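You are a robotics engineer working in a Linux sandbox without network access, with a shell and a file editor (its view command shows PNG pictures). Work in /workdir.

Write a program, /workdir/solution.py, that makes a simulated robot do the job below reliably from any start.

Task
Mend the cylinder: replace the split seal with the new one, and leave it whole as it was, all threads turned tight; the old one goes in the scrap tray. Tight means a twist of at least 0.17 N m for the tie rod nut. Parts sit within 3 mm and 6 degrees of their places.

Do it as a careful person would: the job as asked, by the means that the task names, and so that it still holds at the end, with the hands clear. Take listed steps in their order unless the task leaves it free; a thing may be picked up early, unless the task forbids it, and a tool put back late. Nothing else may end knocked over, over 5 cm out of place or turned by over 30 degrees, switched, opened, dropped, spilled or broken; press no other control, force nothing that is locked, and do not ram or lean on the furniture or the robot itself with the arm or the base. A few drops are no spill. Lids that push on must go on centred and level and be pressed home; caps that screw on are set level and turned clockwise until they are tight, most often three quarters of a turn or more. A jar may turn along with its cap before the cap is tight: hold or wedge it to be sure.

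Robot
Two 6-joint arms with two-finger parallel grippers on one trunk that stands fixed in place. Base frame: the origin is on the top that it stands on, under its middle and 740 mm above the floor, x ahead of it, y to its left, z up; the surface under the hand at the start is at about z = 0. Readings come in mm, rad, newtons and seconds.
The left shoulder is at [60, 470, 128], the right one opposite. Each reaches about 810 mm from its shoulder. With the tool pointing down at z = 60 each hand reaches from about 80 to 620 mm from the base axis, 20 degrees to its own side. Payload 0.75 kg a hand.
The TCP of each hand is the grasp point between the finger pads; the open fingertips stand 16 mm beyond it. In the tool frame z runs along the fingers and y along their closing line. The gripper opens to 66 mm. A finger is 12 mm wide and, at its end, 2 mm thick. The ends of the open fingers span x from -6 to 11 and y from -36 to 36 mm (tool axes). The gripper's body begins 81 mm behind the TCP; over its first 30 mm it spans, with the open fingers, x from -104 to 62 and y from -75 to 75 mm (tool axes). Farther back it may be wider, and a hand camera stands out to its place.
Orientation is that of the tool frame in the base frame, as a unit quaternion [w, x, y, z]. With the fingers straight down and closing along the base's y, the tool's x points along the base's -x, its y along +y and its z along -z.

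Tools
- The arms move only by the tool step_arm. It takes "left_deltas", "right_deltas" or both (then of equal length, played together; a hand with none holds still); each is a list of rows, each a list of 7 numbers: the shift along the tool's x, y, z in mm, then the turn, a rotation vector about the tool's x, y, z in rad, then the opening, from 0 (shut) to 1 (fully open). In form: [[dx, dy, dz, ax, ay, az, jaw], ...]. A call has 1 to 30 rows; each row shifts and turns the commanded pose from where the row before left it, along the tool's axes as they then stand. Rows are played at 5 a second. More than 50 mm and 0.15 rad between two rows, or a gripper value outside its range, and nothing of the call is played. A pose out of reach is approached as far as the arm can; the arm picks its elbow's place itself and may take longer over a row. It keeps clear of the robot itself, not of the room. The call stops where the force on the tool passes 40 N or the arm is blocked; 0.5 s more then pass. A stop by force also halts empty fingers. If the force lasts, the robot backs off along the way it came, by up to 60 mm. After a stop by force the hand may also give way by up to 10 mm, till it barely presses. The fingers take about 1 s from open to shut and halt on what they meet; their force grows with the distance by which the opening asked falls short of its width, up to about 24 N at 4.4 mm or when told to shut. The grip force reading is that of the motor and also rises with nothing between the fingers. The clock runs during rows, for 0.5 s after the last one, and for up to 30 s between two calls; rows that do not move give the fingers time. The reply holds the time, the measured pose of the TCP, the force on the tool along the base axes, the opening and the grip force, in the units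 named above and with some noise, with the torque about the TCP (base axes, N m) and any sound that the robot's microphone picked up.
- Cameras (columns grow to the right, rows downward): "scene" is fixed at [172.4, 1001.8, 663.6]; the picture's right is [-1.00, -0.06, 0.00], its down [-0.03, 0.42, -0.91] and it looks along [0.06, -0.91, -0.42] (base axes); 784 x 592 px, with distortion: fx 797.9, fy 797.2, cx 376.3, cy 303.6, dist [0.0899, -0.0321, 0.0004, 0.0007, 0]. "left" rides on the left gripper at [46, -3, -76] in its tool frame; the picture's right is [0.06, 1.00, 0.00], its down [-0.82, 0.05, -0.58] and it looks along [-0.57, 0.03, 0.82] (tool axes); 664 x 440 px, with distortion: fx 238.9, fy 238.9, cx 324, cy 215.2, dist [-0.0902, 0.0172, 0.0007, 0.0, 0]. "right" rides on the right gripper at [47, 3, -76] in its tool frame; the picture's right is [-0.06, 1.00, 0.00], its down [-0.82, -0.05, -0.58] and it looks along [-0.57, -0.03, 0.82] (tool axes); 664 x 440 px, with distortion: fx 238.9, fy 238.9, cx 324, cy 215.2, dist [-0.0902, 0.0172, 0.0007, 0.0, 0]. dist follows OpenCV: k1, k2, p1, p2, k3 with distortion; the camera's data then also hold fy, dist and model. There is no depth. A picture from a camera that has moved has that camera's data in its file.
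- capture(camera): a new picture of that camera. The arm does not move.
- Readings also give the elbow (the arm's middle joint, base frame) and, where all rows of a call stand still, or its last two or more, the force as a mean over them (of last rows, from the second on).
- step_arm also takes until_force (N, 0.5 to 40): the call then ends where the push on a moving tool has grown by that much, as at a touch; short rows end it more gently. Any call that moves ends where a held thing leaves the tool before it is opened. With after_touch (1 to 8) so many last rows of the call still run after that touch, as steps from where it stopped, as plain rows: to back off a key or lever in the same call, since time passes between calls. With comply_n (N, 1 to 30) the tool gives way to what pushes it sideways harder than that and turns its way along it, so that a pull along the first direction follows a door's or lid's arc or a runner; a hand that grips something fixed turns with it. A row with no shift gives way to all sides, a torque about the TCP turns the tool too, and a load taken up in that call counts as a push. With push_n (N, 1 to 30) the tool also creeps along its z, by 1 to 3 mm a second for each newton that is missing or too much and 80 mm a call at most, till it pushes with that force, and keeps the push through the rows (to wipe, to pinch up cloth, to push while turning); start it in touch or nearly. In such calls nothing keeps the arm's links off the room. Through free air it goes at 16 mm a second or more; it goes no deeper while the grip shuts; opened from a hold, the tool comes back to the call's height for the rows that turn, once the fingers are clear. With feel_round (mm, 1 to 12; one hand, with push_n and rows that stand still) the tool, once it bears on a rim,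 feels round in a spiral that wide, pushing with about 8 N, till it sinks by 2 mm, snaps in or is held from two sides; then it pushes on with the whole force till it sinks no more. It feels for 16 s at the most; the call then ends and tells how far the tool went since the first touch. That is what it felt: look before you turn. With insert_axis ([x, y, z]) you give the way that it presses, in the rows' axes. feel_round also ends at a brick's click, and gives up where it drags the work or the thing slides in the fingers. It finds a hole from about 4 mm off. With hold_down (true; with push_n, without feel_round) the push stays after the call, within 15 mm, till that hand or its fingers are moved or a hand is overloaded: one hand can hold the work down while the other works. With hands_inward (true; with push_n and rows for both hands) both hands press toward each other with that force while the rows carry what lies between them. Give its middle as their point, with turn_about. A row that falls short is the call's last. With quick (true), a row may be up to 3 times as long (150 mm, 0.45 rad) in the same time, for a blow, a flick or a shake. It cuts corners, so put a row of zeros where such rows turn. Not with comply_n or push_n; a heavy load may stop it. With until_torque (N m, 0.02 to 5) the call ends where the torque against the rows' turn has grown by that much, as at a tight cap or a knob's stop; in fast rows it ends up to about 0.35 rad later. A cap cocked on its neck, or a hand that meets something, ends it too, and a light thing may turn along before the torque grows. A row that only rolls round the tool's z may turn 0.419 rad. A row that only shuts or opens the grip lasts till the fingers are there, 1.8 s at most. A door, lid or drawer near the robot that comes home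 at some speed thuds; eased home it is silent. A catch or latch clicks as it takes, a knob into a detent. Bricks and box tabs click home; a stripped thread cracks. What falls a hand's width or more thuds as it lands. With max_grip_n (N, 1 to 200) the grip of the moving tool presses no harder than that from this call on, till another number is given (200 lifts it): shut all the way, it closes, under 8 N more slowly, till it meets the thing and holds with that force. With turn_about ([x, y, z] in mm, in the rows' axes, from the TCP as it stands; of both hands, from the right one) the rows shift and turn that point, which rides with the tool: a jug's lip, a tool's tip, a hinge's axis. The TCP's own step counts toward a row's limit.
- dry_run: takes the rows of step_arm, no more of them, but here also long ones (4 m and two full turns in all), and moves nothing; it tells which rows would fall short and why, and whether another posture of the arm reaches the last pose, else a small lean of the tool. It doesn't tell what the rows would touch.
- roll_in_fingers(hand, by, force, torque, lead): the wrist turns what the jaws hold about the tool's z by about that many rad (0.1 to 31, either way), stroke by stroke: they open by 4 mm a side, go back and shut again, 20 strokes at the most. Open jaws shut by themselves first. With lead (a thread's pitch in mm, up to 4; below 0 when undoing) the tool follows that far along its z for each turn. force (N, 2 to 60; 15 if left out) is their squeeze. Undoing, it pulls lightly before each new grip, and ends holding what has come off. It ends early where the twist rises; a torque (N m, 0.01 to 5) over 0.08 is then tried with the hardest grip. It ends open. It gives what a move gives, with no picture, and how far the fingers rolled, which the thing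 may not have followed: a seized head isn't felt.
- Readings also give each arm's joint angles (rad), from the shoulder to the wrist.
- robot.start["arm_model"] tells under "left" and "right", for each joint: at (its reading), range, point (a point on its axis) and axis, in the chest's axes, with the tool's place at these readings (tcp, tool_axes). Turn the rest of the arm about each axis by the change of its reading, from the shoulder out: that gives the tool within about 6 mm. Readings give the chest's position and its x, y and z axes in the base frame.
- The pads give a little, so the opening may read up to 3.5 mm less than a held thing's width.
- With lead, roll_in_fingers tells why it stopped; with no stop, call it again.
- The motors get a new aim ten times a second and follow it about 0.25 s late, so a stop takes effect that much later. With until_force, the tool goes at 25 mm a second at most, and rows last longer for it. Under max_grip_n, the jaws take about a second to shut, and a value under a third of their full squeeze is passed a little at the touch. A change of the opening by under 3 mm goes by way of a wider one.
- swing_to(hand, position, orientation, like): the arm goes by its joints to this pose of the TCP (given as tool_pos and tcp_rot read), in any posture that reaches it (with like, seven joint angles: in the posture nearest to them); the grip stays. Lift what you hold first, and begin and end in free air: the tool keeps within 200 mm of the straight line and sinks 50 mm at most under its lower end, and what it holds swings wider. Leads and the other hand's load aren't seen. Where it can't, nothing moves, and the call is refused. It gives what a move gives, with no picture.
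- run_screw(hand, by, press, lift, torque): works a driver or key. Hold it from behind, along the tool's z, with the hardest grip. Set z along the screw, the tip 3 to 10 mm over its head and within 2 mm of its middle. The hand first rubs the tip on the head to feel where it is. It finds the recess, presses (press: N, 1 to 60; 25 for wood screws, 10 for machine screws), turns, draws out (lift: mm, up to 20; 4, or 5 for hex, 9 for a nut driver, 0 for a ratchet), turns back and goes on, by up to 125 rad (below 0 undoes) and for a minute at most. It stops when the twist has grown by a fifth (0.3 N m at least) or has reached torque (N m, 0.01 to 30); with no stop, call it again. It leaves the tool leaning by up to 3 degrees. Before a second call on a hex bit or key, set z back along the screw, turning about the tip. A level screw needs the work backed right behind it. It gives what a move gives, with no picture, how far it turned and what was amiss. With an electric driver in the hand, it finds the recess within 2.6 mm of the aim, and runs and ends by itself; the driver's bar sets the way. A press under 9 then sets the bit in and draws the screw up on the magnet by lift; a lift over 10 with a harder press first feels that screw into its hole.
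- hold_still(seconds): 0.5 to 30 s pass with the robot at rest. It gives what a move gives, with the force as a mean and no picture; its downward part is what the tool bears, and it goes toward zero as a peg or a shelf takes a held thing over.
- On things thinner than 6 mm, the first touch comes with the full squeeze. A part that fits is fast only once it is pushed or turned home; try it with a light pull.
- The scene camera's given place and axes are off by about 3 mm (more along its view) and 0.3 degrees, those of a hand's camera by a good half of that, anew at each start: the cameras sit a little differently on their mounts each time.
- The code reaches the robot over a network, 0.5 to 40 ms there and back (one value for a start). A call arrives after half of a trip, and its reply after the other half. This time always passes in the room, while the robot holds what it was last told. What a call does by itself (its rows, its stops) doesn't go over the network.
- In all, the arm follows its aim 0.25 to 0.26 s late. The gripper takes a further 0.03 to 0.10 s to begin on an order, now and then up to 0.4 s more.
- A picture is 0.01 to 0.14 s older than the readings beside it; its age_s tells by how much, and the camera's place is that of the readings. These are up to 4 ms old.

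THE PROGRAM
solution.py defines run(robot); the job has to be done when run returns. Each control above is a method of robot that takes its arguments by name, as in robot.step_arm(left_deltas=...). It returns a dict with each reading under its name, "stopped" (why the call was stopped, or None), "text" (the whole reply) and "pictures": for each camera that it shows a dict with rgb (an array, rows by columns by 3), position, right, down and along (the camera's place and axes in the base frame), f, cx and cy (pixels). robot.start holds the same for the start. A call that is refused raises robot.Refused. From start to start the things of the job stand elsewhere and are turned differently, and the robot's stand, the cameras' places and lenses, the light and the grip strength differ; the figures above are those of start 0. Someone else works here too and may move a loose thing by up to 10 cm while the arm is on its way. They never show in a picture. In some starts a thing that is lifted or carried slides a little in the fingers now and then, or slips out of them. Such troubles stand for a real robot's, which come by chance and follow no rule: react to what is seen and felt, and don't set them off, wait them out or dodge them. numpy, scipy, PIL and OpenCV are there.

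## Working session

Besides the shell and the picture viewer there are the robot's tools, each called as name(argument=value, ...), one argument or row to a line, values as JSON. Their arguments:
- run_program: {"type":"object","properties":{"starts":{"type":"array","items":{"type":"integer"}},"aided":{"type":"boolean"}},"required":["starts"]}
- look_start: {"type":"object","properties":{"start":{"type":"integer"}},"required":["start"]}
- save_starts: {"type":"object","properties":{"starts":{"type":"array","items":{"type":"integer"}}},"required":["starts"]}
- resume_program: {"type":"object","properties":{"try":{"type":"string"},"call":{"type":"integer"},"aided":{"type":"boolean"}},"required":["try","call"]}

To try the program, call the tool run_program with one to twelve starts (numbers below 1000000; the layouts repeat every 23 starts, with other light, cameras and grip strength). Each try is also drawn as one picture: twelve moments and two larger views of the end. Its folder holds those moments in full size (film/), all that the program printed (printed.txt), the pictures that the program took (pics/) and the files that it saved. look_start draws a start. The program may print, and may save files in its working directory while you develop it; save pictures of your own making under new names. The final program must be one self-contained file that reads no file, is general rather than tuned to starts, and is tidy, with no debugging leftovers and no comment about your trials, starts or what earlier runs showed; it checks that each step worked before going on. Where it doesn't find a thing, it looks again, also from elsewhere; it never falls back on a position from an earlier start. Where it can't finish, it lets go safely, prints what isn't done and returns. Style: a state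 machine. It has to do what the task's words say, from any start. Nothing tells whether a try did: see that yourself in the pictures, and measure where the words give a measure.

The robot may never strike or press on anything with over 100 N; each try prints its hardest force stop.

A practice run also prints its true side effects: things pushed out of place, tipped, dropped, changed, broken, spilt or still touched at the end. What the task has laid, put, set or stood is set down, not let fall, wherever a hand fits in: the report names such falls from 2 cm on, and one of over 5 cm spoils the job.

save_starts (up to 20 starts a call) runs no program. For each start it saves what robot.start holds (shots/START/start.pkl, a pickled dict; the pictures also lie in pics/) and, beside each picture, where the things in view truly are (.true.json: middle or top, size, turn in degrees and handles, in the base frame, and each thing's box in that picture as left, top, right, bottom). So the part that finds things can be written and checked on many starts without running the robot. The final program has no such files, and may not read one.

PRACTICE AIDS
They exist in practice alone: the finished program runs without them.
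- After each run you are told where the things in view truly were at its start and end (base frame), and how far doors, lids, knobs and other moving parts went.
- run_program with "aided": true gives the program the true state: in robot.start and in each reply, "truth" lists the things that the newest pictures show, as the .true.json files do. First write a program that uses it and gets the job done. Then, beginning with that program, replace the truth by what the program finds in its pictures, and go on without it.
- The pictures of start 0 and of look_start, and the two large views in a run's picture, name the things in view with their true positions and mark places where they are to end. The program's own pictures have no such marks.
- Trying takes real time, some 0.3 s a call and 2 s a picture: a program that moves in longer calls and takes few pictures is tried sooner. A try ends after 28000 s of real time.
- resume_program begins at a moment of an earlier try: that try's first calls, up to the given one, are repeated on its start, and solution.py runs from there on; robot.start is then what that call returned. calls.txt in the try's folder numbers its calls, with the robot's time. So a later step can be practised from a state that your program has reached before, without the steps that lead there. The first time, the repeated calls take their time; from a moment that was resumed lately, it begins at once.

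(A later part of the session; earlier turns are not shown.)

```bash
cd /workdir && cat dev/common.py dev/e1.py dev/e2.py tools/build.py tools/vis.py tools/mont.py; cat runs/006_start3/log.txt | head -100
```

```text
import pickle, os, sys, time
np.set_printoptions(suppress=True,linewidth=200,precision=2)
LOG=open('log.txt','w',buffering=1)
def log(*a): print(*a,file=LOG)
DEG=np.array([1,1,1,57.3,57.3,57.3])
class Spy:
    """counts calls, keeps truth and the replies"""
    def __init__(s,robot,n=0): s.r=robot; s.n=n; s.start=robot.start; s.Refused=robot.Refused; s.truth=robot.start.get('truth'); s.t=0; s.calls=open('replies.txt','w',buffering=1)
    def __getattr__(s,k):
        if k.startswith('__'): raise AttributeError(k)
        def f(**kw):
            s.n+=1; r=getattr(s.r,k)(**kw)
            if k=='capture': s.truth=r.get('truth'); s.pic=r['pictures'][kw['camera']]
            s.t=r.get('time_s',s.t)
            extra=[l for l in r['text'].split('\n') if not l.startswith(('left_','right_','chest','time_s','left joints','right joints'))]
            print(s.n,k,{a:(b if not a.endswith('deltas') else len(b)) for a,b in kw.items()},extra,r.get('right_tool_pos'),r.get('right_ft_force'),r.get('right_moment'),r.get('right_width'),r.get('right_grasp_force'),file=s.calls)
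            return r
        return f
    def true(s,name):
        return [(t['centre'],t['yaw'],t['tilt'],t['foot_top_z']) for t in s.truth or [] if name in t['name'] and 'centre' in t]
def run(robot):
    robot=Spy(robot)
    c=robot.true('piston rod')[0][0]; C=pose([c[0],c[1],0])
    a=Arm(robot,'right'); l=Arm(robot,'left')
    l.move(pose([280,400,300],DOWN))
    v=View(robot.start['pictures']['right']); m0=a.mount; log('cal',a.calibrate(v),difference(a.mount,m0)*DEG)
    nuts=[pose([*p,132]) for p in TIE_RODS]
    def whole(): return BASE+placed(ROD,pose([0,0,22]))+placed(BARREL,pose([0,0,34]))+placed(HEAD,pose([0,0,110]))+sum([placed(NUT,n) for n in nuts],[])
    def fix(search=8):
        t=a.tool; v=a.look(); f=a.locate(v,whole(),C,search=search); log('fix',robot.n,f and round(f.support,2),difference(a.tool,t)*DEG,(inv(C)@a.tool)[:3,3])
    def st(tag): log(tag,robot.n,robot.t,(inv(C)@a.tool)[:3,3],'F',a.force,a.moment,'w',a.opening,a.grip_force,a.stopped)
    a.move(C@pose([0,-20,235],hand_axes(1.0))); fix(40)
    rng=np.random.default_rng(0)
    for k in range(10):
        g=C@pose([*rng.uniform(-30,30,2),rng.uniform(205,220)],hand_axes(rng.uniform(0,2)))
        a.move(g); e=difference(g,a.tool)*DEG; n=robot.n; ok=a.settle(g); log('settle',e,ok,robot.n-n,difference(g,a.tool)*DEG)
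        pass
    h=np.pi*.25+np.pi
    for i,h in ((2,np.pi*.25),):
        R=hand_axes(h+.7)
        p=np.array([*TIE_RODS[i],0])
        a.set_jaw(30)
        a.move(C@pose(p+[0,0,200],R)); fix()
        g=C@pose(p+[0,0,175],R); a.move(g,pace=10); a.settle(g); fix(); a.settle(g)
        g=C@pose(p+[0,0,159],R); a.move(g,pace=6); a.settle(g); fix(); st('down')
        for k in range(14):
            a.roll(a.angles[5]+2.85); st('back')
            if k%2: fix()
            g=pose((C@np.r_[p+[0,0,159+k*1.1],1])[:3],rot(Z*(np.arctan2(-a.tool[1,0],-a.tool[0,0])))@DOWN); n=robot.n; a.settle(g,within=(.7,.7,1.5)); log(robot.n-n)
            a.set_jaw(0); st('shut')
            a.roll(-5.7); st('rolled')
            a.set_jaw(29); fix(); log(robot.true('tie rod nut')[2],time.time())
def run(robot):
    robot=Spy(robot)
    a=Arm(robot,'right')
    a.move(pose([243,-120,230],hand_axes(1.0)))
    q=a.angles+a.lead; out=[]
    def go(qs,tag):
        nonlocal q
        rows=[]
        for n in qs:
            s=inv(a.chain.forward(q)[0])@a.chain.forward(n)[0]; rows.append([*s[:3,3],*rot_log(s[:3,:3]),1]); q=n
        a.send(rows); out.append((tag,q.copy(),a.angles.copy(),a.force,a.moment,robot.t))
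    P=a.PLAY; q0=q.copy()
    for s in (1,-1):
        for k in range(24): go([q+s*P/5],'ramp')
    for k in range(5): go([q],'still')
    for s in (1,-1,1,-1):
        go([q+s*P*3],'big'); go([q],'still'); go([q]*10,'still10')
        for k in range(4): go([q+s*np.full(6,.001)],'small')
    rng=np.random.default_rng(0)
    for k in range(12):
        t=q0+rng.normal(0,.02,6)
        n=8 if k%2 else 4
        go([t+P*1.5*(-1)**i*(1-i/n) for i in range(n+1)],'dither%d'%n); go([q]*5,'still')
    for j in range(6):
        for s in (1,-1):
            for k in range(3): go([q+s*np.eye(6)[j]*.02],'single%d'%j)
    pickle.dump(out,open('out.pkl','wb'))
import sys,glob
parts=[open(f).read().strip('\n') for f in sorted(glob.glob('/workdir/src/*.py'))]
parts+=[open(f).read().strip('\n') for f in sys.argv[1:]]
open('/workdir/solution.py','w').write('\n\n\n'.join(parts)+'\n')
import sys,pickle,glob,os
sys.path.insert(0,'/workdir/tools')
for f in sorted(glob.glob('/workdir/src/*.py')): exec(open(f).read())
from zoom import *
np.set_printoptions(suppress=True,linewidth=200,precision=2)
import sys
from PIL import Image, ImageDraw
# usage: mont.py out cols scale [crop=l,t,r,b] files...
out=sys.argv[1]; cols=int(sys.argv[2]); sc=float(sys.argv[3]); fs=sys.argv[4:]
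crop=None
if fs[0].startswith('crop='): crop=tuple(int(v) for v in fs[0][5:].split(',')); fs=fs[1:]
ims=[]
for f in fs:
    im=Image.open(f).convert('RGB')
    if crop: im=im.crop(crop)
    im=im.resize((int(im.width*sc),int(im.height*sc)),Image.BICUBIC)
    ImageDraw.Draw(im).text((3,3),f.split('/')[-1],fill=(255,255,0)); ims.append(im)
w=max(i.width for i in ims); h=max(i.height for i in ims)
M=Image.new('RGB',(w*cols,h*((len(ims)+cols-1)//cols)))
for i,im in enumerate(ims): M.paste(im,((i%cols)*w,(i//cols)*h))
M.save(out)
cal True [-0.17  0.49  1.01 -0.03  0.04  0.09]
fix 3 0.92 [ 2.69 -3.81 -1.13 -1.69 -0.3  -3.2 ] [  2.1  -23.11 230.67]
settle [ 0.75 -1.22  7.53  0.68 -0.16 -0.38] True 2 [-0.34  0.29 -0.88 -0.32  0.06  0.27]
settle [-1.    0.62  2.76  0.22  0.19  0.13] False 10 [-0.11 -1.14  8.11  0.97 -0.22  0.27]
settle [-1.94 -1.27 14.29  1.31 -0.4   0.13] True 2 [ 0.38 -0.32 -1.97 -0.36 -0.06  0.11]
settle [ 0.45  1.03 -1.25 -0.49  0.17 -0.02] False 10 [ 0.04  0.31  0.09  0.28 -0.36  0.01]
settle [-0.24 -0.22  0.39  0.27 -0.04  0.08] True 0 [-0.24 -0.22  0.39  0.27 -0.04  0.08]
settle [ 0.34 -1.31  4.37  0.6  -0.27 -0.03] True 4 [ 0.27  0.31 -0.5  -0.16  0.39 -0.09]
settle [ 1.19  0.91 -4.98 -0.47  0.04 -0.  ] True 2 [ 0.1  -0.25 -0.28  0.03 -0.26 -0.02]
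settle [-0.71 -0.2   0.36  0.22 -0.05 -0.25] True 4 [ 0.05 -0.19 -1.79  0.24  0.22 -0.03]
settle [ 0.21 -0.68  5.36  0.48 -0.31 -0.08] True 4 [ 0.4   0.38  0.48 -0.18  0.13  0.  ]
settle [ 0.5   0.11 -5.08 -0.71  0.21 -0.18] False 10 [ 0.02  1.46  5.1   0.73 -0.36  0.19]
fix 64 0.88 [ 0.31 -0.07 -0.21 -0.17  0.04 -0.02] [-28.63 -28.67 200.78]
fix 71 0.86 [ 0.13  0.08 -0.2   0.    0.03  0.03] [-28.05 -28.23 173.37]
fix 74 0.83 [ 0.22 -0.03  0.07 -0.04 -0.02 -0.06] [-27.76 -28.31 159.21]
down 74 101.3 [-27.76 -28.31 159.21] F [0.9 3.  6.5] [-0.3   0.18  0.01] w 30.1 0.1 None
back 75 103.5 [-28.13 -27.8  158.45] F [0.7 2.4 4.3] [-0.33  0.09  0.01] w 30.1 0.1 None
0
shut 76 104.5 [-28.54 -27.49 158.05] F [ 0.6  3.9 10.3] [-0.45  0.24  0.13] w 21.5 26.1 None
rolled 77 108.1 [-28.33 -27.18 158.69] F [-1.3 -4.7  3.7] [ 0.23 -0.04 -0.09] w 21.1 25.7 None
fix 79 0.72 [ 0.48 -0.06 -0.37  0.12 -0.24 -0.09] [-27.44 -27.53 157.63]
([215.0, -28.0, 144.0], -152.0, 0, [133.0, 155.0]) 1797881125.9410224
back 80 110.0 [-28.53 -26.94 157.53] F [-0.7 -1.9  2.4] [-0.04  0.1  -0.01] w 29.1 0.0 None
fix 81 0.73 [ 0.04 -0.12 -0.08 -0.03 -0.01 -0.02] [-28.49 -27.05 157.45]
4
shut 86 115.5 [-27.77 -28.04 159.89] F [ -6.5 -14.3  -1.5] [ 0.46 -0.2  -0.02] w 21.3 26.1 None
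rolled 87 116.2 [-27.77 -28.02 159.89] F [ -6.7 -15.1  -1.1] [ 0.45 -0.16  0.  ] w 21.3 25.8 None
fix 89 0.79 [-0.04 -0.01 -0.08 -0.05  0.01  0.01] [-27.12 -28.17 159.81]
([215.0, -28.0, 144.0], -152.0, 0, [133.0, 155.0]) 1797881137.9099634
back 90 118.2 [-27.5  -27.85 159.92] F [-1.1 -4.3 -1.5] [0.12 0.08 0.04] w 28.9 0.0 None
0
shut 91 119.1 [-27.78 -27.72 159.95] F [-1.3 -4.7  0.6] [ 0.29  0.15 -0.06] w 20.9 25.8 None
rolled 92 119.9 [-27.78 -27.72 159.95] F [-0.2 -5.5  0.7] [ 0.29  0.18 -0.03] w 20.9 26.1 None
fix 94 0.78 [ 0.12 -0.05 -0.03  0.02 -0.02  0.  ] [-28.16 -27.57 159.83]
([215.0, -28.0, 144.0], -152.0, 0, [133.0, 155.0]) 1797881144.422095
back 95 121.8 [-29.06 -27.07 159.93] F [-1.3 -8.2 -2.6] [ 0.13  0.06 -0.02] w 28.9 0.0 None
fix 96 0.74 [-0.03 -0.03 -0.03 -0.01 -0.01  0.  ] [-29.09 -27.1  159.9 ]
8
shut 105 131.8 [-27.72 -27.67 162.53] F [2.1 4.9 7.5] [-0.37  0.21  0.  ] w 21.3 25.9 None
rolled 106 132.6 [-27.72 -27.67 162.53] F [1.7 4.6 7. ] [-0.35  0.23  0.02] w 21.3 25.9 None
fix 108 0.77 [-0.06 -0.01 -0.09 -0.04 -0.04  0.05] [-27.69 -27.68 162.35]
([215.0, -28.0, 144.0], -152.0, 0, [133.0, 155.0]) 1797881158.266544
back 109 134.5 [-27.7  -27.7  162.35] F [-1.6 -4.5 -0.5] [ 0.17 -0.09 -0.05] w 29.1 0.1 None
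0
shut 110 135.5 [-27.78 -27.68 162.27] F [1.5 6.3 7.7] [-0.39  0.25  0.05] w 21.1 26.0 None
rolled 111 136.2 [-27.8  -27.58 162.28] F [3.1 5.5 9. ] [-0.36  0.29  0.03] w 21.1 25.4 None
fix 113 0.75 [ 0.07 -0.   -0.04 -0.02 -0.03 -0.01] [-27.42 -27.42 161.94]
([215.0, -28.0, 144.0], -152.0, 0, [133.0, 155.0]) 1797881164.7652154
back 114 138.5 [-28.43 -27.07 161.76] F [1.2 2.2 2.1] [-0.13  0.14  0.01] w 29.3 0.0 None
fix 115 0.74 [-0.01 -0.03 -0.06 -0.   -0.01  0.  ] [-28.43 -27.1  161.7 ]
5
shut 121 145.1 [-27.57 -27.51 165.04] F [ -4.7 -11.2  -1.7] [ 0.36 -0.17  0.  ] w 21.3 26.0 None
rolled 122 145.9 [-27.57 -27.51 165.04] F [ -4.6 -11.6  -1.5] [ 0.34 -0.14  0.  ] w 21.3 27.0 None
fix 124 0.8 [-0.03  0.09  0.1  -0.05  0.02 -0.02] [-27.5  -27.22 165.44]
([215.0, -28.0, 144.0], -152.0, 0, [133.0, 155.0]) 1797881176.1078331
back 125 148.0 [-27.41 -27.03 165.8 ] F [-0.7 -3.8 -1.3] [ 0.01 -0.02  0.02] w 29.2 0.1 None
2
shut 128 151.3 [-27.72 -27.4  165.95] F [-2.9 -8.1  0.2] [0.43 0.03 0.03] w 21.0 25.9 None
rolled 129 152.0 [-27.72 -27.4  165.95] F [-0.5 -0.3  0.1] [0.25 0.14 0.03] w 21.0 25.6 None
fix 131 0.82 [ 0.04 -0.15 -0.02 -0.03  0.01 -0.  ] [-27.16 -27.82 166.06]
([215.0, -28.0, 144.0], -152.0, 0, [133.0, 155.0]) 1797881187.0471647
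back 132 154.1 [-27.16 -27.73 166.16] F [-2. -6. -4.] [ 0.39 -0.08 -0.03] w 28.7 0.1 None
fix 133 0.83 [-0.02 -0.02  0.   -0.    0.01  0.01] [-27.19 -27.76 166.16]
3
shut 137 158.7 [-27.39 -27.17 167.86] F [2.3 4.5 8.8] [-0.46  0.09  0.01] w 21.2 25.9 None
rolled 138 159.4 [-27.49 -27.15 167.5 ] F [3.6 6.2 9.2] [-0.27  0.3  -0.02] w 21.2 26.0 None
fix 140 0.79 [ 0.01  0.08 -0.06  0.01 -0.03 -0.04] [-28.46 -26.13 167.33]
([215.0, -28.0, 144.0], -151.0, 0, [133.0, 155.0]) 1797881201.4109068
back 141 161.3 [-28.85 -25.93 166.72] F [2.9 7.7 4.8] [-0.33  0.22  0.07] w 29.1 0.2 None
6
shut 148 168.4 [-27.5  -27.65 168.81] F [ 3.8 13.5  0.8] [-0.3   0.21  0.  ] w 20.9 25.8 None
rolled 149 169.2 [-27.5  -27.65 168.81] F [ 4.2 13.4  0.2] [-0.25  0.21  0.06] w 20.9 26.2 None
fix 151 0.84 [ 0.05  0.04 -0.17  0.   -0.   -0.01] [-27.96 -28.33 167.83]
([215.0, -28.0, 144.0], -151.0, 0, [133.0, 155.0]) 1797881215.4840848
back 152 171.4 [-27.95 -28.22 168.13] F [ 2.   3.8 -3.2] [ 0.22 -0.13  0.03] w 28.7 0.1 None
fix 153 0.8 [-0.01 -0.04 -0.05 -0.   -0.01  0.01] [-27.96 -28.26 168.08]
0
shut 154 172.5 [-28.17 -28.28 168.3 ] F [4.3 9.1 0.3] [-0.23  0.24  0.07] w 20.8 25.3 None
rolled 155 173.3 [-28.16 -28.27 168.3 ] F [ 4.   8.9 -1. ] [-0.27  0.25  0.04] w 20.8 25.7 None
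fix 157 0.85 [-0.12  0.03  0.    0.   -0.   -0.  ] [-28.39 -28.21 168.32]
([215.0, -28.0, 144.0], -151.0, 0, [133.0, 155.0]) 1797881223.7759614
back 158 175.4 [-28.67 -28.11 168.52] F [ 2.3  6.6 -0.5] [0.   0.07 0.01] w 29.2 0.0 None
0
shut 159 176.4 [-28.17 -28.32 168.63] F [ 3.1  9.1 -0.4] [-0.23  0.16 -0.03] w 21.2 26.0 None
rolled 160 177.1 [-28.19 -28.31 168.75] F [ 6.2 12.6  2.3] [-0.34  0.19  0.01] w 21.2 25.9 None
fix 162 0.83 [ 0.19 -0.1  -0.   -0.02 -0.03 -0.04] [-29.06 -28.   168.86]
([215.0, -28.0, 144.0], -152.0, 0, [133.0, 155.0]) 1797881232.778413
back 163 179.1 [-29.48 -27.9  168.96] F [ 1.9  0.5 -3.8] [ 0.32 -0.2   0.02] w 29.4 0.0 None
fix 164 0.74 [-0.23  0.02  0.01 -0.    0.02 -0.  ] [-29.71 -27.87 168.97]
8
shut 173 188.5 [-28.34 -28.17 171.56] F [3.2 9.1 2.8] [-0.04  0.12  0.03] w 0.1 19.4 None
rolled 174 189.3 [-28.44 -28.26 171.56] F [3.  8.5 2.3] [-0.04  0.09  0.  ] w 0.1 19.6 None
fix 176 0.83 [ 0.13  0.02 -0.05 -0.03 -0.01  0.  ] [-27.99 -28.45 171.53]
([215.0, -28.0, 144.0], -152.0, 0, [133.0, 155.0]) 1797881247.815952
back 177 191.3 [-28.3  -28.43 171.54] F [1.8 4.3 0.8] [0.04 0.08 0.04] w 29.0 0.1 None
0
shut 178 192.5 [-28.71 -28.33 171.66] F [1.8 3.8 0.2] [ 0.05  0.11 -0.03] w 0.0 20.5 None
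rolled 179 193.2 [-29.09 -28.24 171.75] F [ 1.8  3.6 -0.8] [0.07 0.05 0.03] w 0.0 20.1 None
fix 181 0.8 [ 0.1   0.01 -0.06 -0.03 -0.02  0.  ] [-29.37 -28.12 171.81]
([215.0, -28.0, 144.0], -152.0, 0, [133.0, 155.0]) 1797881253.5845704
```

```bash
cd /workdir && sed -n 72,92p runs/006_start3/replies.txt; sed -n 72,92p runs/006_start3/calls.txt | cut -c1-250; python3 -c "
import pickle
s=pickle.load(open('shots/3/start.pkl','rb'))
print(s['arm_model']['right']); print(s.keys()); print(s['text'][:3000])
"; ls runs/006_start3 runs/006_start3/film; cat shots/3/pics/*scene.true.json | head -c 5000
```

```text
72 step_arm {'right_deltas': 4} [] [210.6, -24.8, 161.6] [2.6, 2.4, 6.1] [-0.37, 0.21, -0.01] 30.1 0.1
73 step_arm {'right_deltas': 3} [] [211.8, -24.3, 160.8] [0.9, 3.0, 6.5] [-0.3, 0.18, 0.01] 30.1 0.1
74 capture {'camera': 'right'} ['taken'] None None None None None
75 step_arm {'right_deltas': 7} [] [211.5, -23.9, 160.0] [0.7, 2.4, 4.3] [-0.33, 0.09, 0.01] 30.1 0.1
76 step_arm {'right_deltas': 1} [] [211.1, -23.6, 159.6] [0.6, 3.9, 10.3] [-0.45, 0.24, 0.13] 21.5 26.1
77 step_arm {'right_deltas': 15} ['right hand out of reach, approached as far as the arm can: row 15 (row 15: joint 6 at its end (1 is at the shoulder); short by 1.0 mm and 0.384 rad)'] [211.4, -23.3, 160.2] [-1.3, -4.7, 3.7] [0.23, -0.04, -0.09] 21.1 25.7
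78 step_arm {'right_deltas': 1} [] [211.8, -23.6, 159.5] [0.4, -1.7, 2.6] [-0.12, 0.12, -0.06] 29.1 0.0
79 capture {'camera': 'right'} ['taken'] None None None None None
80 step_arm {'right_deltas': 1} ['right hand out of reach, approached as far as the arm can: row 1 (row 1: joint 6 at its end (1 is at the shoulder); short by 1.0 mm and 0.209 rad)'] [210.7, -23.0, 159.4] [-0.7, -1.9, 2.4] [-0.04, 0.1, -0.01] 29.1 0.0
81 capture {'camera': 'right'} ['taken'] None None None None None
82 step_arm {'right_deltas': 3} [] [209.3, -23.0, 161.0] [-3.1, -8.1, -1.7] [-0.14, -0.05, 0.03] 29.1 0.0
83 step_arm {'right_deltas': 3} [] [209.1, -23.0, 161.3] [-5.6, -13.6, -5.8] [0.32, -0.21, -0.02] 29.1 0.0
84 step_arm {'right_deltas': 3} ['right hand out of reach, approached as far as the arm can: row 1 (row 1: joint 6 at its end (1 is at the shoulder); short by 4.0 mm and 0.017 rad)'] [209.2, -22.9, 161.5] [-4.4, -12.0, -5.7] [0.28, -0.2, -0.02] 29.1 0.0
85 step_arm {'right_deltas': 3} [] [211.7, -23.8, 161.7] [-3.7, -8.2, -3.1] [0.23, -0.21, -0.04] 29.1 0.0
86 step_arm {'right_deltas': 1} [] [211.5, -24.0, 161.8] [-6.5, -14.3, -1.5] [0.46, -0.2, -0.02] 21.3 26.1
87 step_arm {'right_deltas': 15} ['right hand out of reach, approached as far as the arm can: row 1 (row 1: joint 6 at its end (1 is at the shoulder); short by 1.0 mm and 0.384 rad)'] [211.5, -24.0, 161.8] [-6.7, -15.1, -1.1] [0.45, -0.16, 0.0] 21.3 25.8
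88 step_arm {'right_deltas': 1} [] [212.2, -24.1, 161.8] [-2.9, -9.9, -3.4] [0.12, 0.0, 0.0] 28.9 0.1
89 capture {'camera': 'right'} ['taken'] None None None None None
90 step_arm {'right_deltas': 1} ['right hand out of reach, approached as far as the arm can: row 1 (row 1: joint 6 at its end (1 is at the shoulder); short by 1.0 mm and 0.209 rad)'] [211.8, -23.8, 161.9] [-1.1, -4.3, -1.5] [0.12, 0.08, 0.04] 28.9 0.0
91 step_arm {'right_deltas': 1} [] [211.5, -23.7, 161.9] [-1.3, -4.7, 0.6] [0.29, 0.15, -0.06] 20.9 25.8
92 step_arm {'right_deltas': 15} ['right hand out of reach, approached as far as the arm can: row 1 (row 1: joint 6 at its end (1 is at the shoulder); short by 1.0 mm and 0.384 rad)'] [211.5, -23.7, 161.9] [-0.2, -5.5, 0.7] [0.29, 0.18, -0.03] 20.9 26.1
72 100.1 s step_arm
73 101.3 s step_arm
74 101.3 s capture
75 103.5 s step_arm
76 104.5 s step_arm
77 108.1 s step_arm
78 109.0 s step_arm
79 109.0 s capture
80 110.0 s step_arm
81 110.1 s capture
82 111.5 s step_arm
83 112.6 s step_arm
84 113.3 s step_arm
85 114.5 s step_arm
86 115.5 s step_arm
87 116.2 s step_arm
88 117.2 s step_arm
89 117.2 s capture
90 118.2 s step_arm
91 119.1 s step_arm
92 119.9 s step_arm
{'at': [0.87354, 0.16092, 0.0, 1.10776, 0.0007, 1.88461, 0.87284], 'range': [[-3.05433, 3.05433], [-1.81514, 1.22173], [0.0, 0.0], [0.03491, 3.10669], [-3.05433, 3.05433], [-1.8326, 2.19911], [-3.05433, 3.05433]], 'point': [[60.0, -470.0, -48.0], [60.0, -470.0, 0.0], [60.0, -470.0, 0.0], [128.6, -388.1, 286.6], [251.2, -241.7, 346.1], [312.5, -168.5, 375.9], [311.7, -169.4, 271.1]], 'axis': [[0.0, 0.0, 1.0], [-0.7666, 0.6421, 0.0], [0.0, 0.0, 0.0], [-0.7666, 0.6421, 0.0], [0.613, 0.7319, 0.2975], [-0.7668, 0.6419, 0.0006], [-0.008, -0.0085, -0.9999]], 'slides': [False, False, False, False, False, False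, False], 'tcp': [311.0, -170.2, 176.2], 'tool_axes': [[-1.0, -0.0001, 0.0072], [-0.0002, 1.0, -0.0085], [-0.0072, -0.0085, -0.9999]]}
dict_keys(['stopped', 'text', 'time_s', 'left_tool_pos', 'left_tcp_rot', 'left_ft_force', 'left_moment', 'left_width', 'left_grasp_force', 'left_joint angles', 'left_elbow', 'right_tool_pos', 'right_tcp_rot', 'right_ft_force', 'right_moment', 'right_width', 'right_grasp_force', 'right_joint angles', 'right_elbow', 'chest position', 'chest axes', 'pictures', 'arm_model'])
time_s: 0.0
left_tool_pos: [276.8, 87.6, 303.5]
left_tcp_rot: [-0.003, 0.001, 1.0, 0.006]
left_ft_force: [0.0, -0.5, 1.6]
left_moment: [0.03, 0.07, 0.02]
left_width: 65.9
left_grasp_force: 0.1
left_joint angles: [1.056, 0.38, 0.0, 0.782, 0.0, 1.991, 1.052]
left_elbow: [143.4, 324.4, 384.3]
right_tool_pos: [310.8, -170.4, 304.3]
right_tcp_rot: [-0.004, 0.0, 1.0, -0.004]
right_ft_force: [-0.5, 0.8, 0.6]
right_moment: [-0.04, 0.02, 0.01]
right_width: 65.8
right_grasp_force: 0.0
right_joint angles: [0.874, 0.161, 0.0, 1.108, 0.0, 1.885, 0.873]
right_elbow: [128.1, -386.6, 414.8]
chest position: [-0.1, 0.1, 127.9]
chest axes: [[1.0, -0.0004, 0.0], [0.0004, 1.0, 0.0], [0.0, 0.0, 1.0]]
runs/006_start3:
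calls.txt
film
film.png
log.txt
pics
printed.txt
replies.txt
solution.py

runs/006_start3/film:
00_0s.png
01_19s.png
02_33s.png
03_50s.png
04_67s.png
05_84s.png
06_96s.png
07_115s.png
08_135s.png
09_159s.png
10_176s.png
11_207s.png
{"time_s": 0.0, "things": [{"name": "piston rod", "centre": [243.0, 0.0, 98.0], "size": [49.0, 49.0, 152.0], "yaw": -90.0, "tilt": 0, "foot_top_z": [22.0, 174.0], "box": [315, 216, 329, 235]}, {"name": "new seal", "centre": [76.0, -81.0, 7.0], "size": [49.0, 48.0, 14.0], "yaw": 63.0, "tilt": 0, "foot_top_z": [0.0, 14.0], "box": [298, 384, 336, 424]}, {"name": "cylinder barrel", "centre": [243.0, 0.0, 74.0], "size": [56.0, 56.0, 80.0], "yaw": -90.0, "tilt": 0, "foot_top_z": [34.0, 114.0], "box": [307, 258, 348, 284]}, {"name": "cylinder head", "centre": [237.0, 0.0, 129.0], "size": [76.0, 88.0, 39.0], "yaw": -90.0, "tilt": 0, "foot_top_z": [110.0, 149.0], "box": [283, 203, 362, 277]}, {"name": "tie rod nut", "centre": [215.0, 28.0, 143.0], "size": [23.0, 22.0, 22.0], "yaw": -90.0, "tilt": 0, "foot_top_z": [132.0, 154.0], "box": [280, 226, 300, 249]}, {"name": "tie rod nut", "centre": [271.0, 28.0, 143.0], "size": [23.0, 22.0, 22.0], "yaw": -90.0, "tilt": 0, "foot_top_z": [132.0, 154.0], "box": [304, 189, 323, 212]}, {"name": "tie rod nut", "centre": [215.0, -28.0, 143.0], "size": [23.0, 22.0, 22.0], "yaw": -90.0, "tilt": 0, "foot_top_z": [132.0, 154.0], "box": [320, 247, 340, 270]}, {"name": "tie rod nut", "centre": [271.0, -28.0, 143.0], "size": [23.0, 22.0, 22.0], "yaw": -90.0, "tilt": 0, "foot_top_z": [132.0, 154.0], "box": [343, 210, 362, 233]}, {"name": "scrap tray", "top": [243.0, -290.0, 4.0], "size": [118.0, 98.0], "yaw": -90.0}, {"name": "scrap tray", "centre": [243.0, -290.0, 11.0], "size": [130.0, 110.0, 22.0], "yaw": -90.0, "tilt":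 0, "foot_top_z": [0.0, 22.0], "box": [458, 313, 581, 428]}, {"name": "leaflet", "centre": [537.0, 103.0, 133.0], "size": [420.0, 193.0, 265.0], "yaw": -89.0, "tilt": 0, "foot_top_z": [0.0, 265.0], "box": [213, -3, 541, 192]}, {"name": "yellow-capped suction cup", "centre": [68.0, -230.0, 22.0], "size": [36.0, 36.0, 43.0], "yaw": -80.0, "tilt": 0, "foot_top_z": [0.0, 43.0], "box": [401, 452, 429, 482]}]}
```

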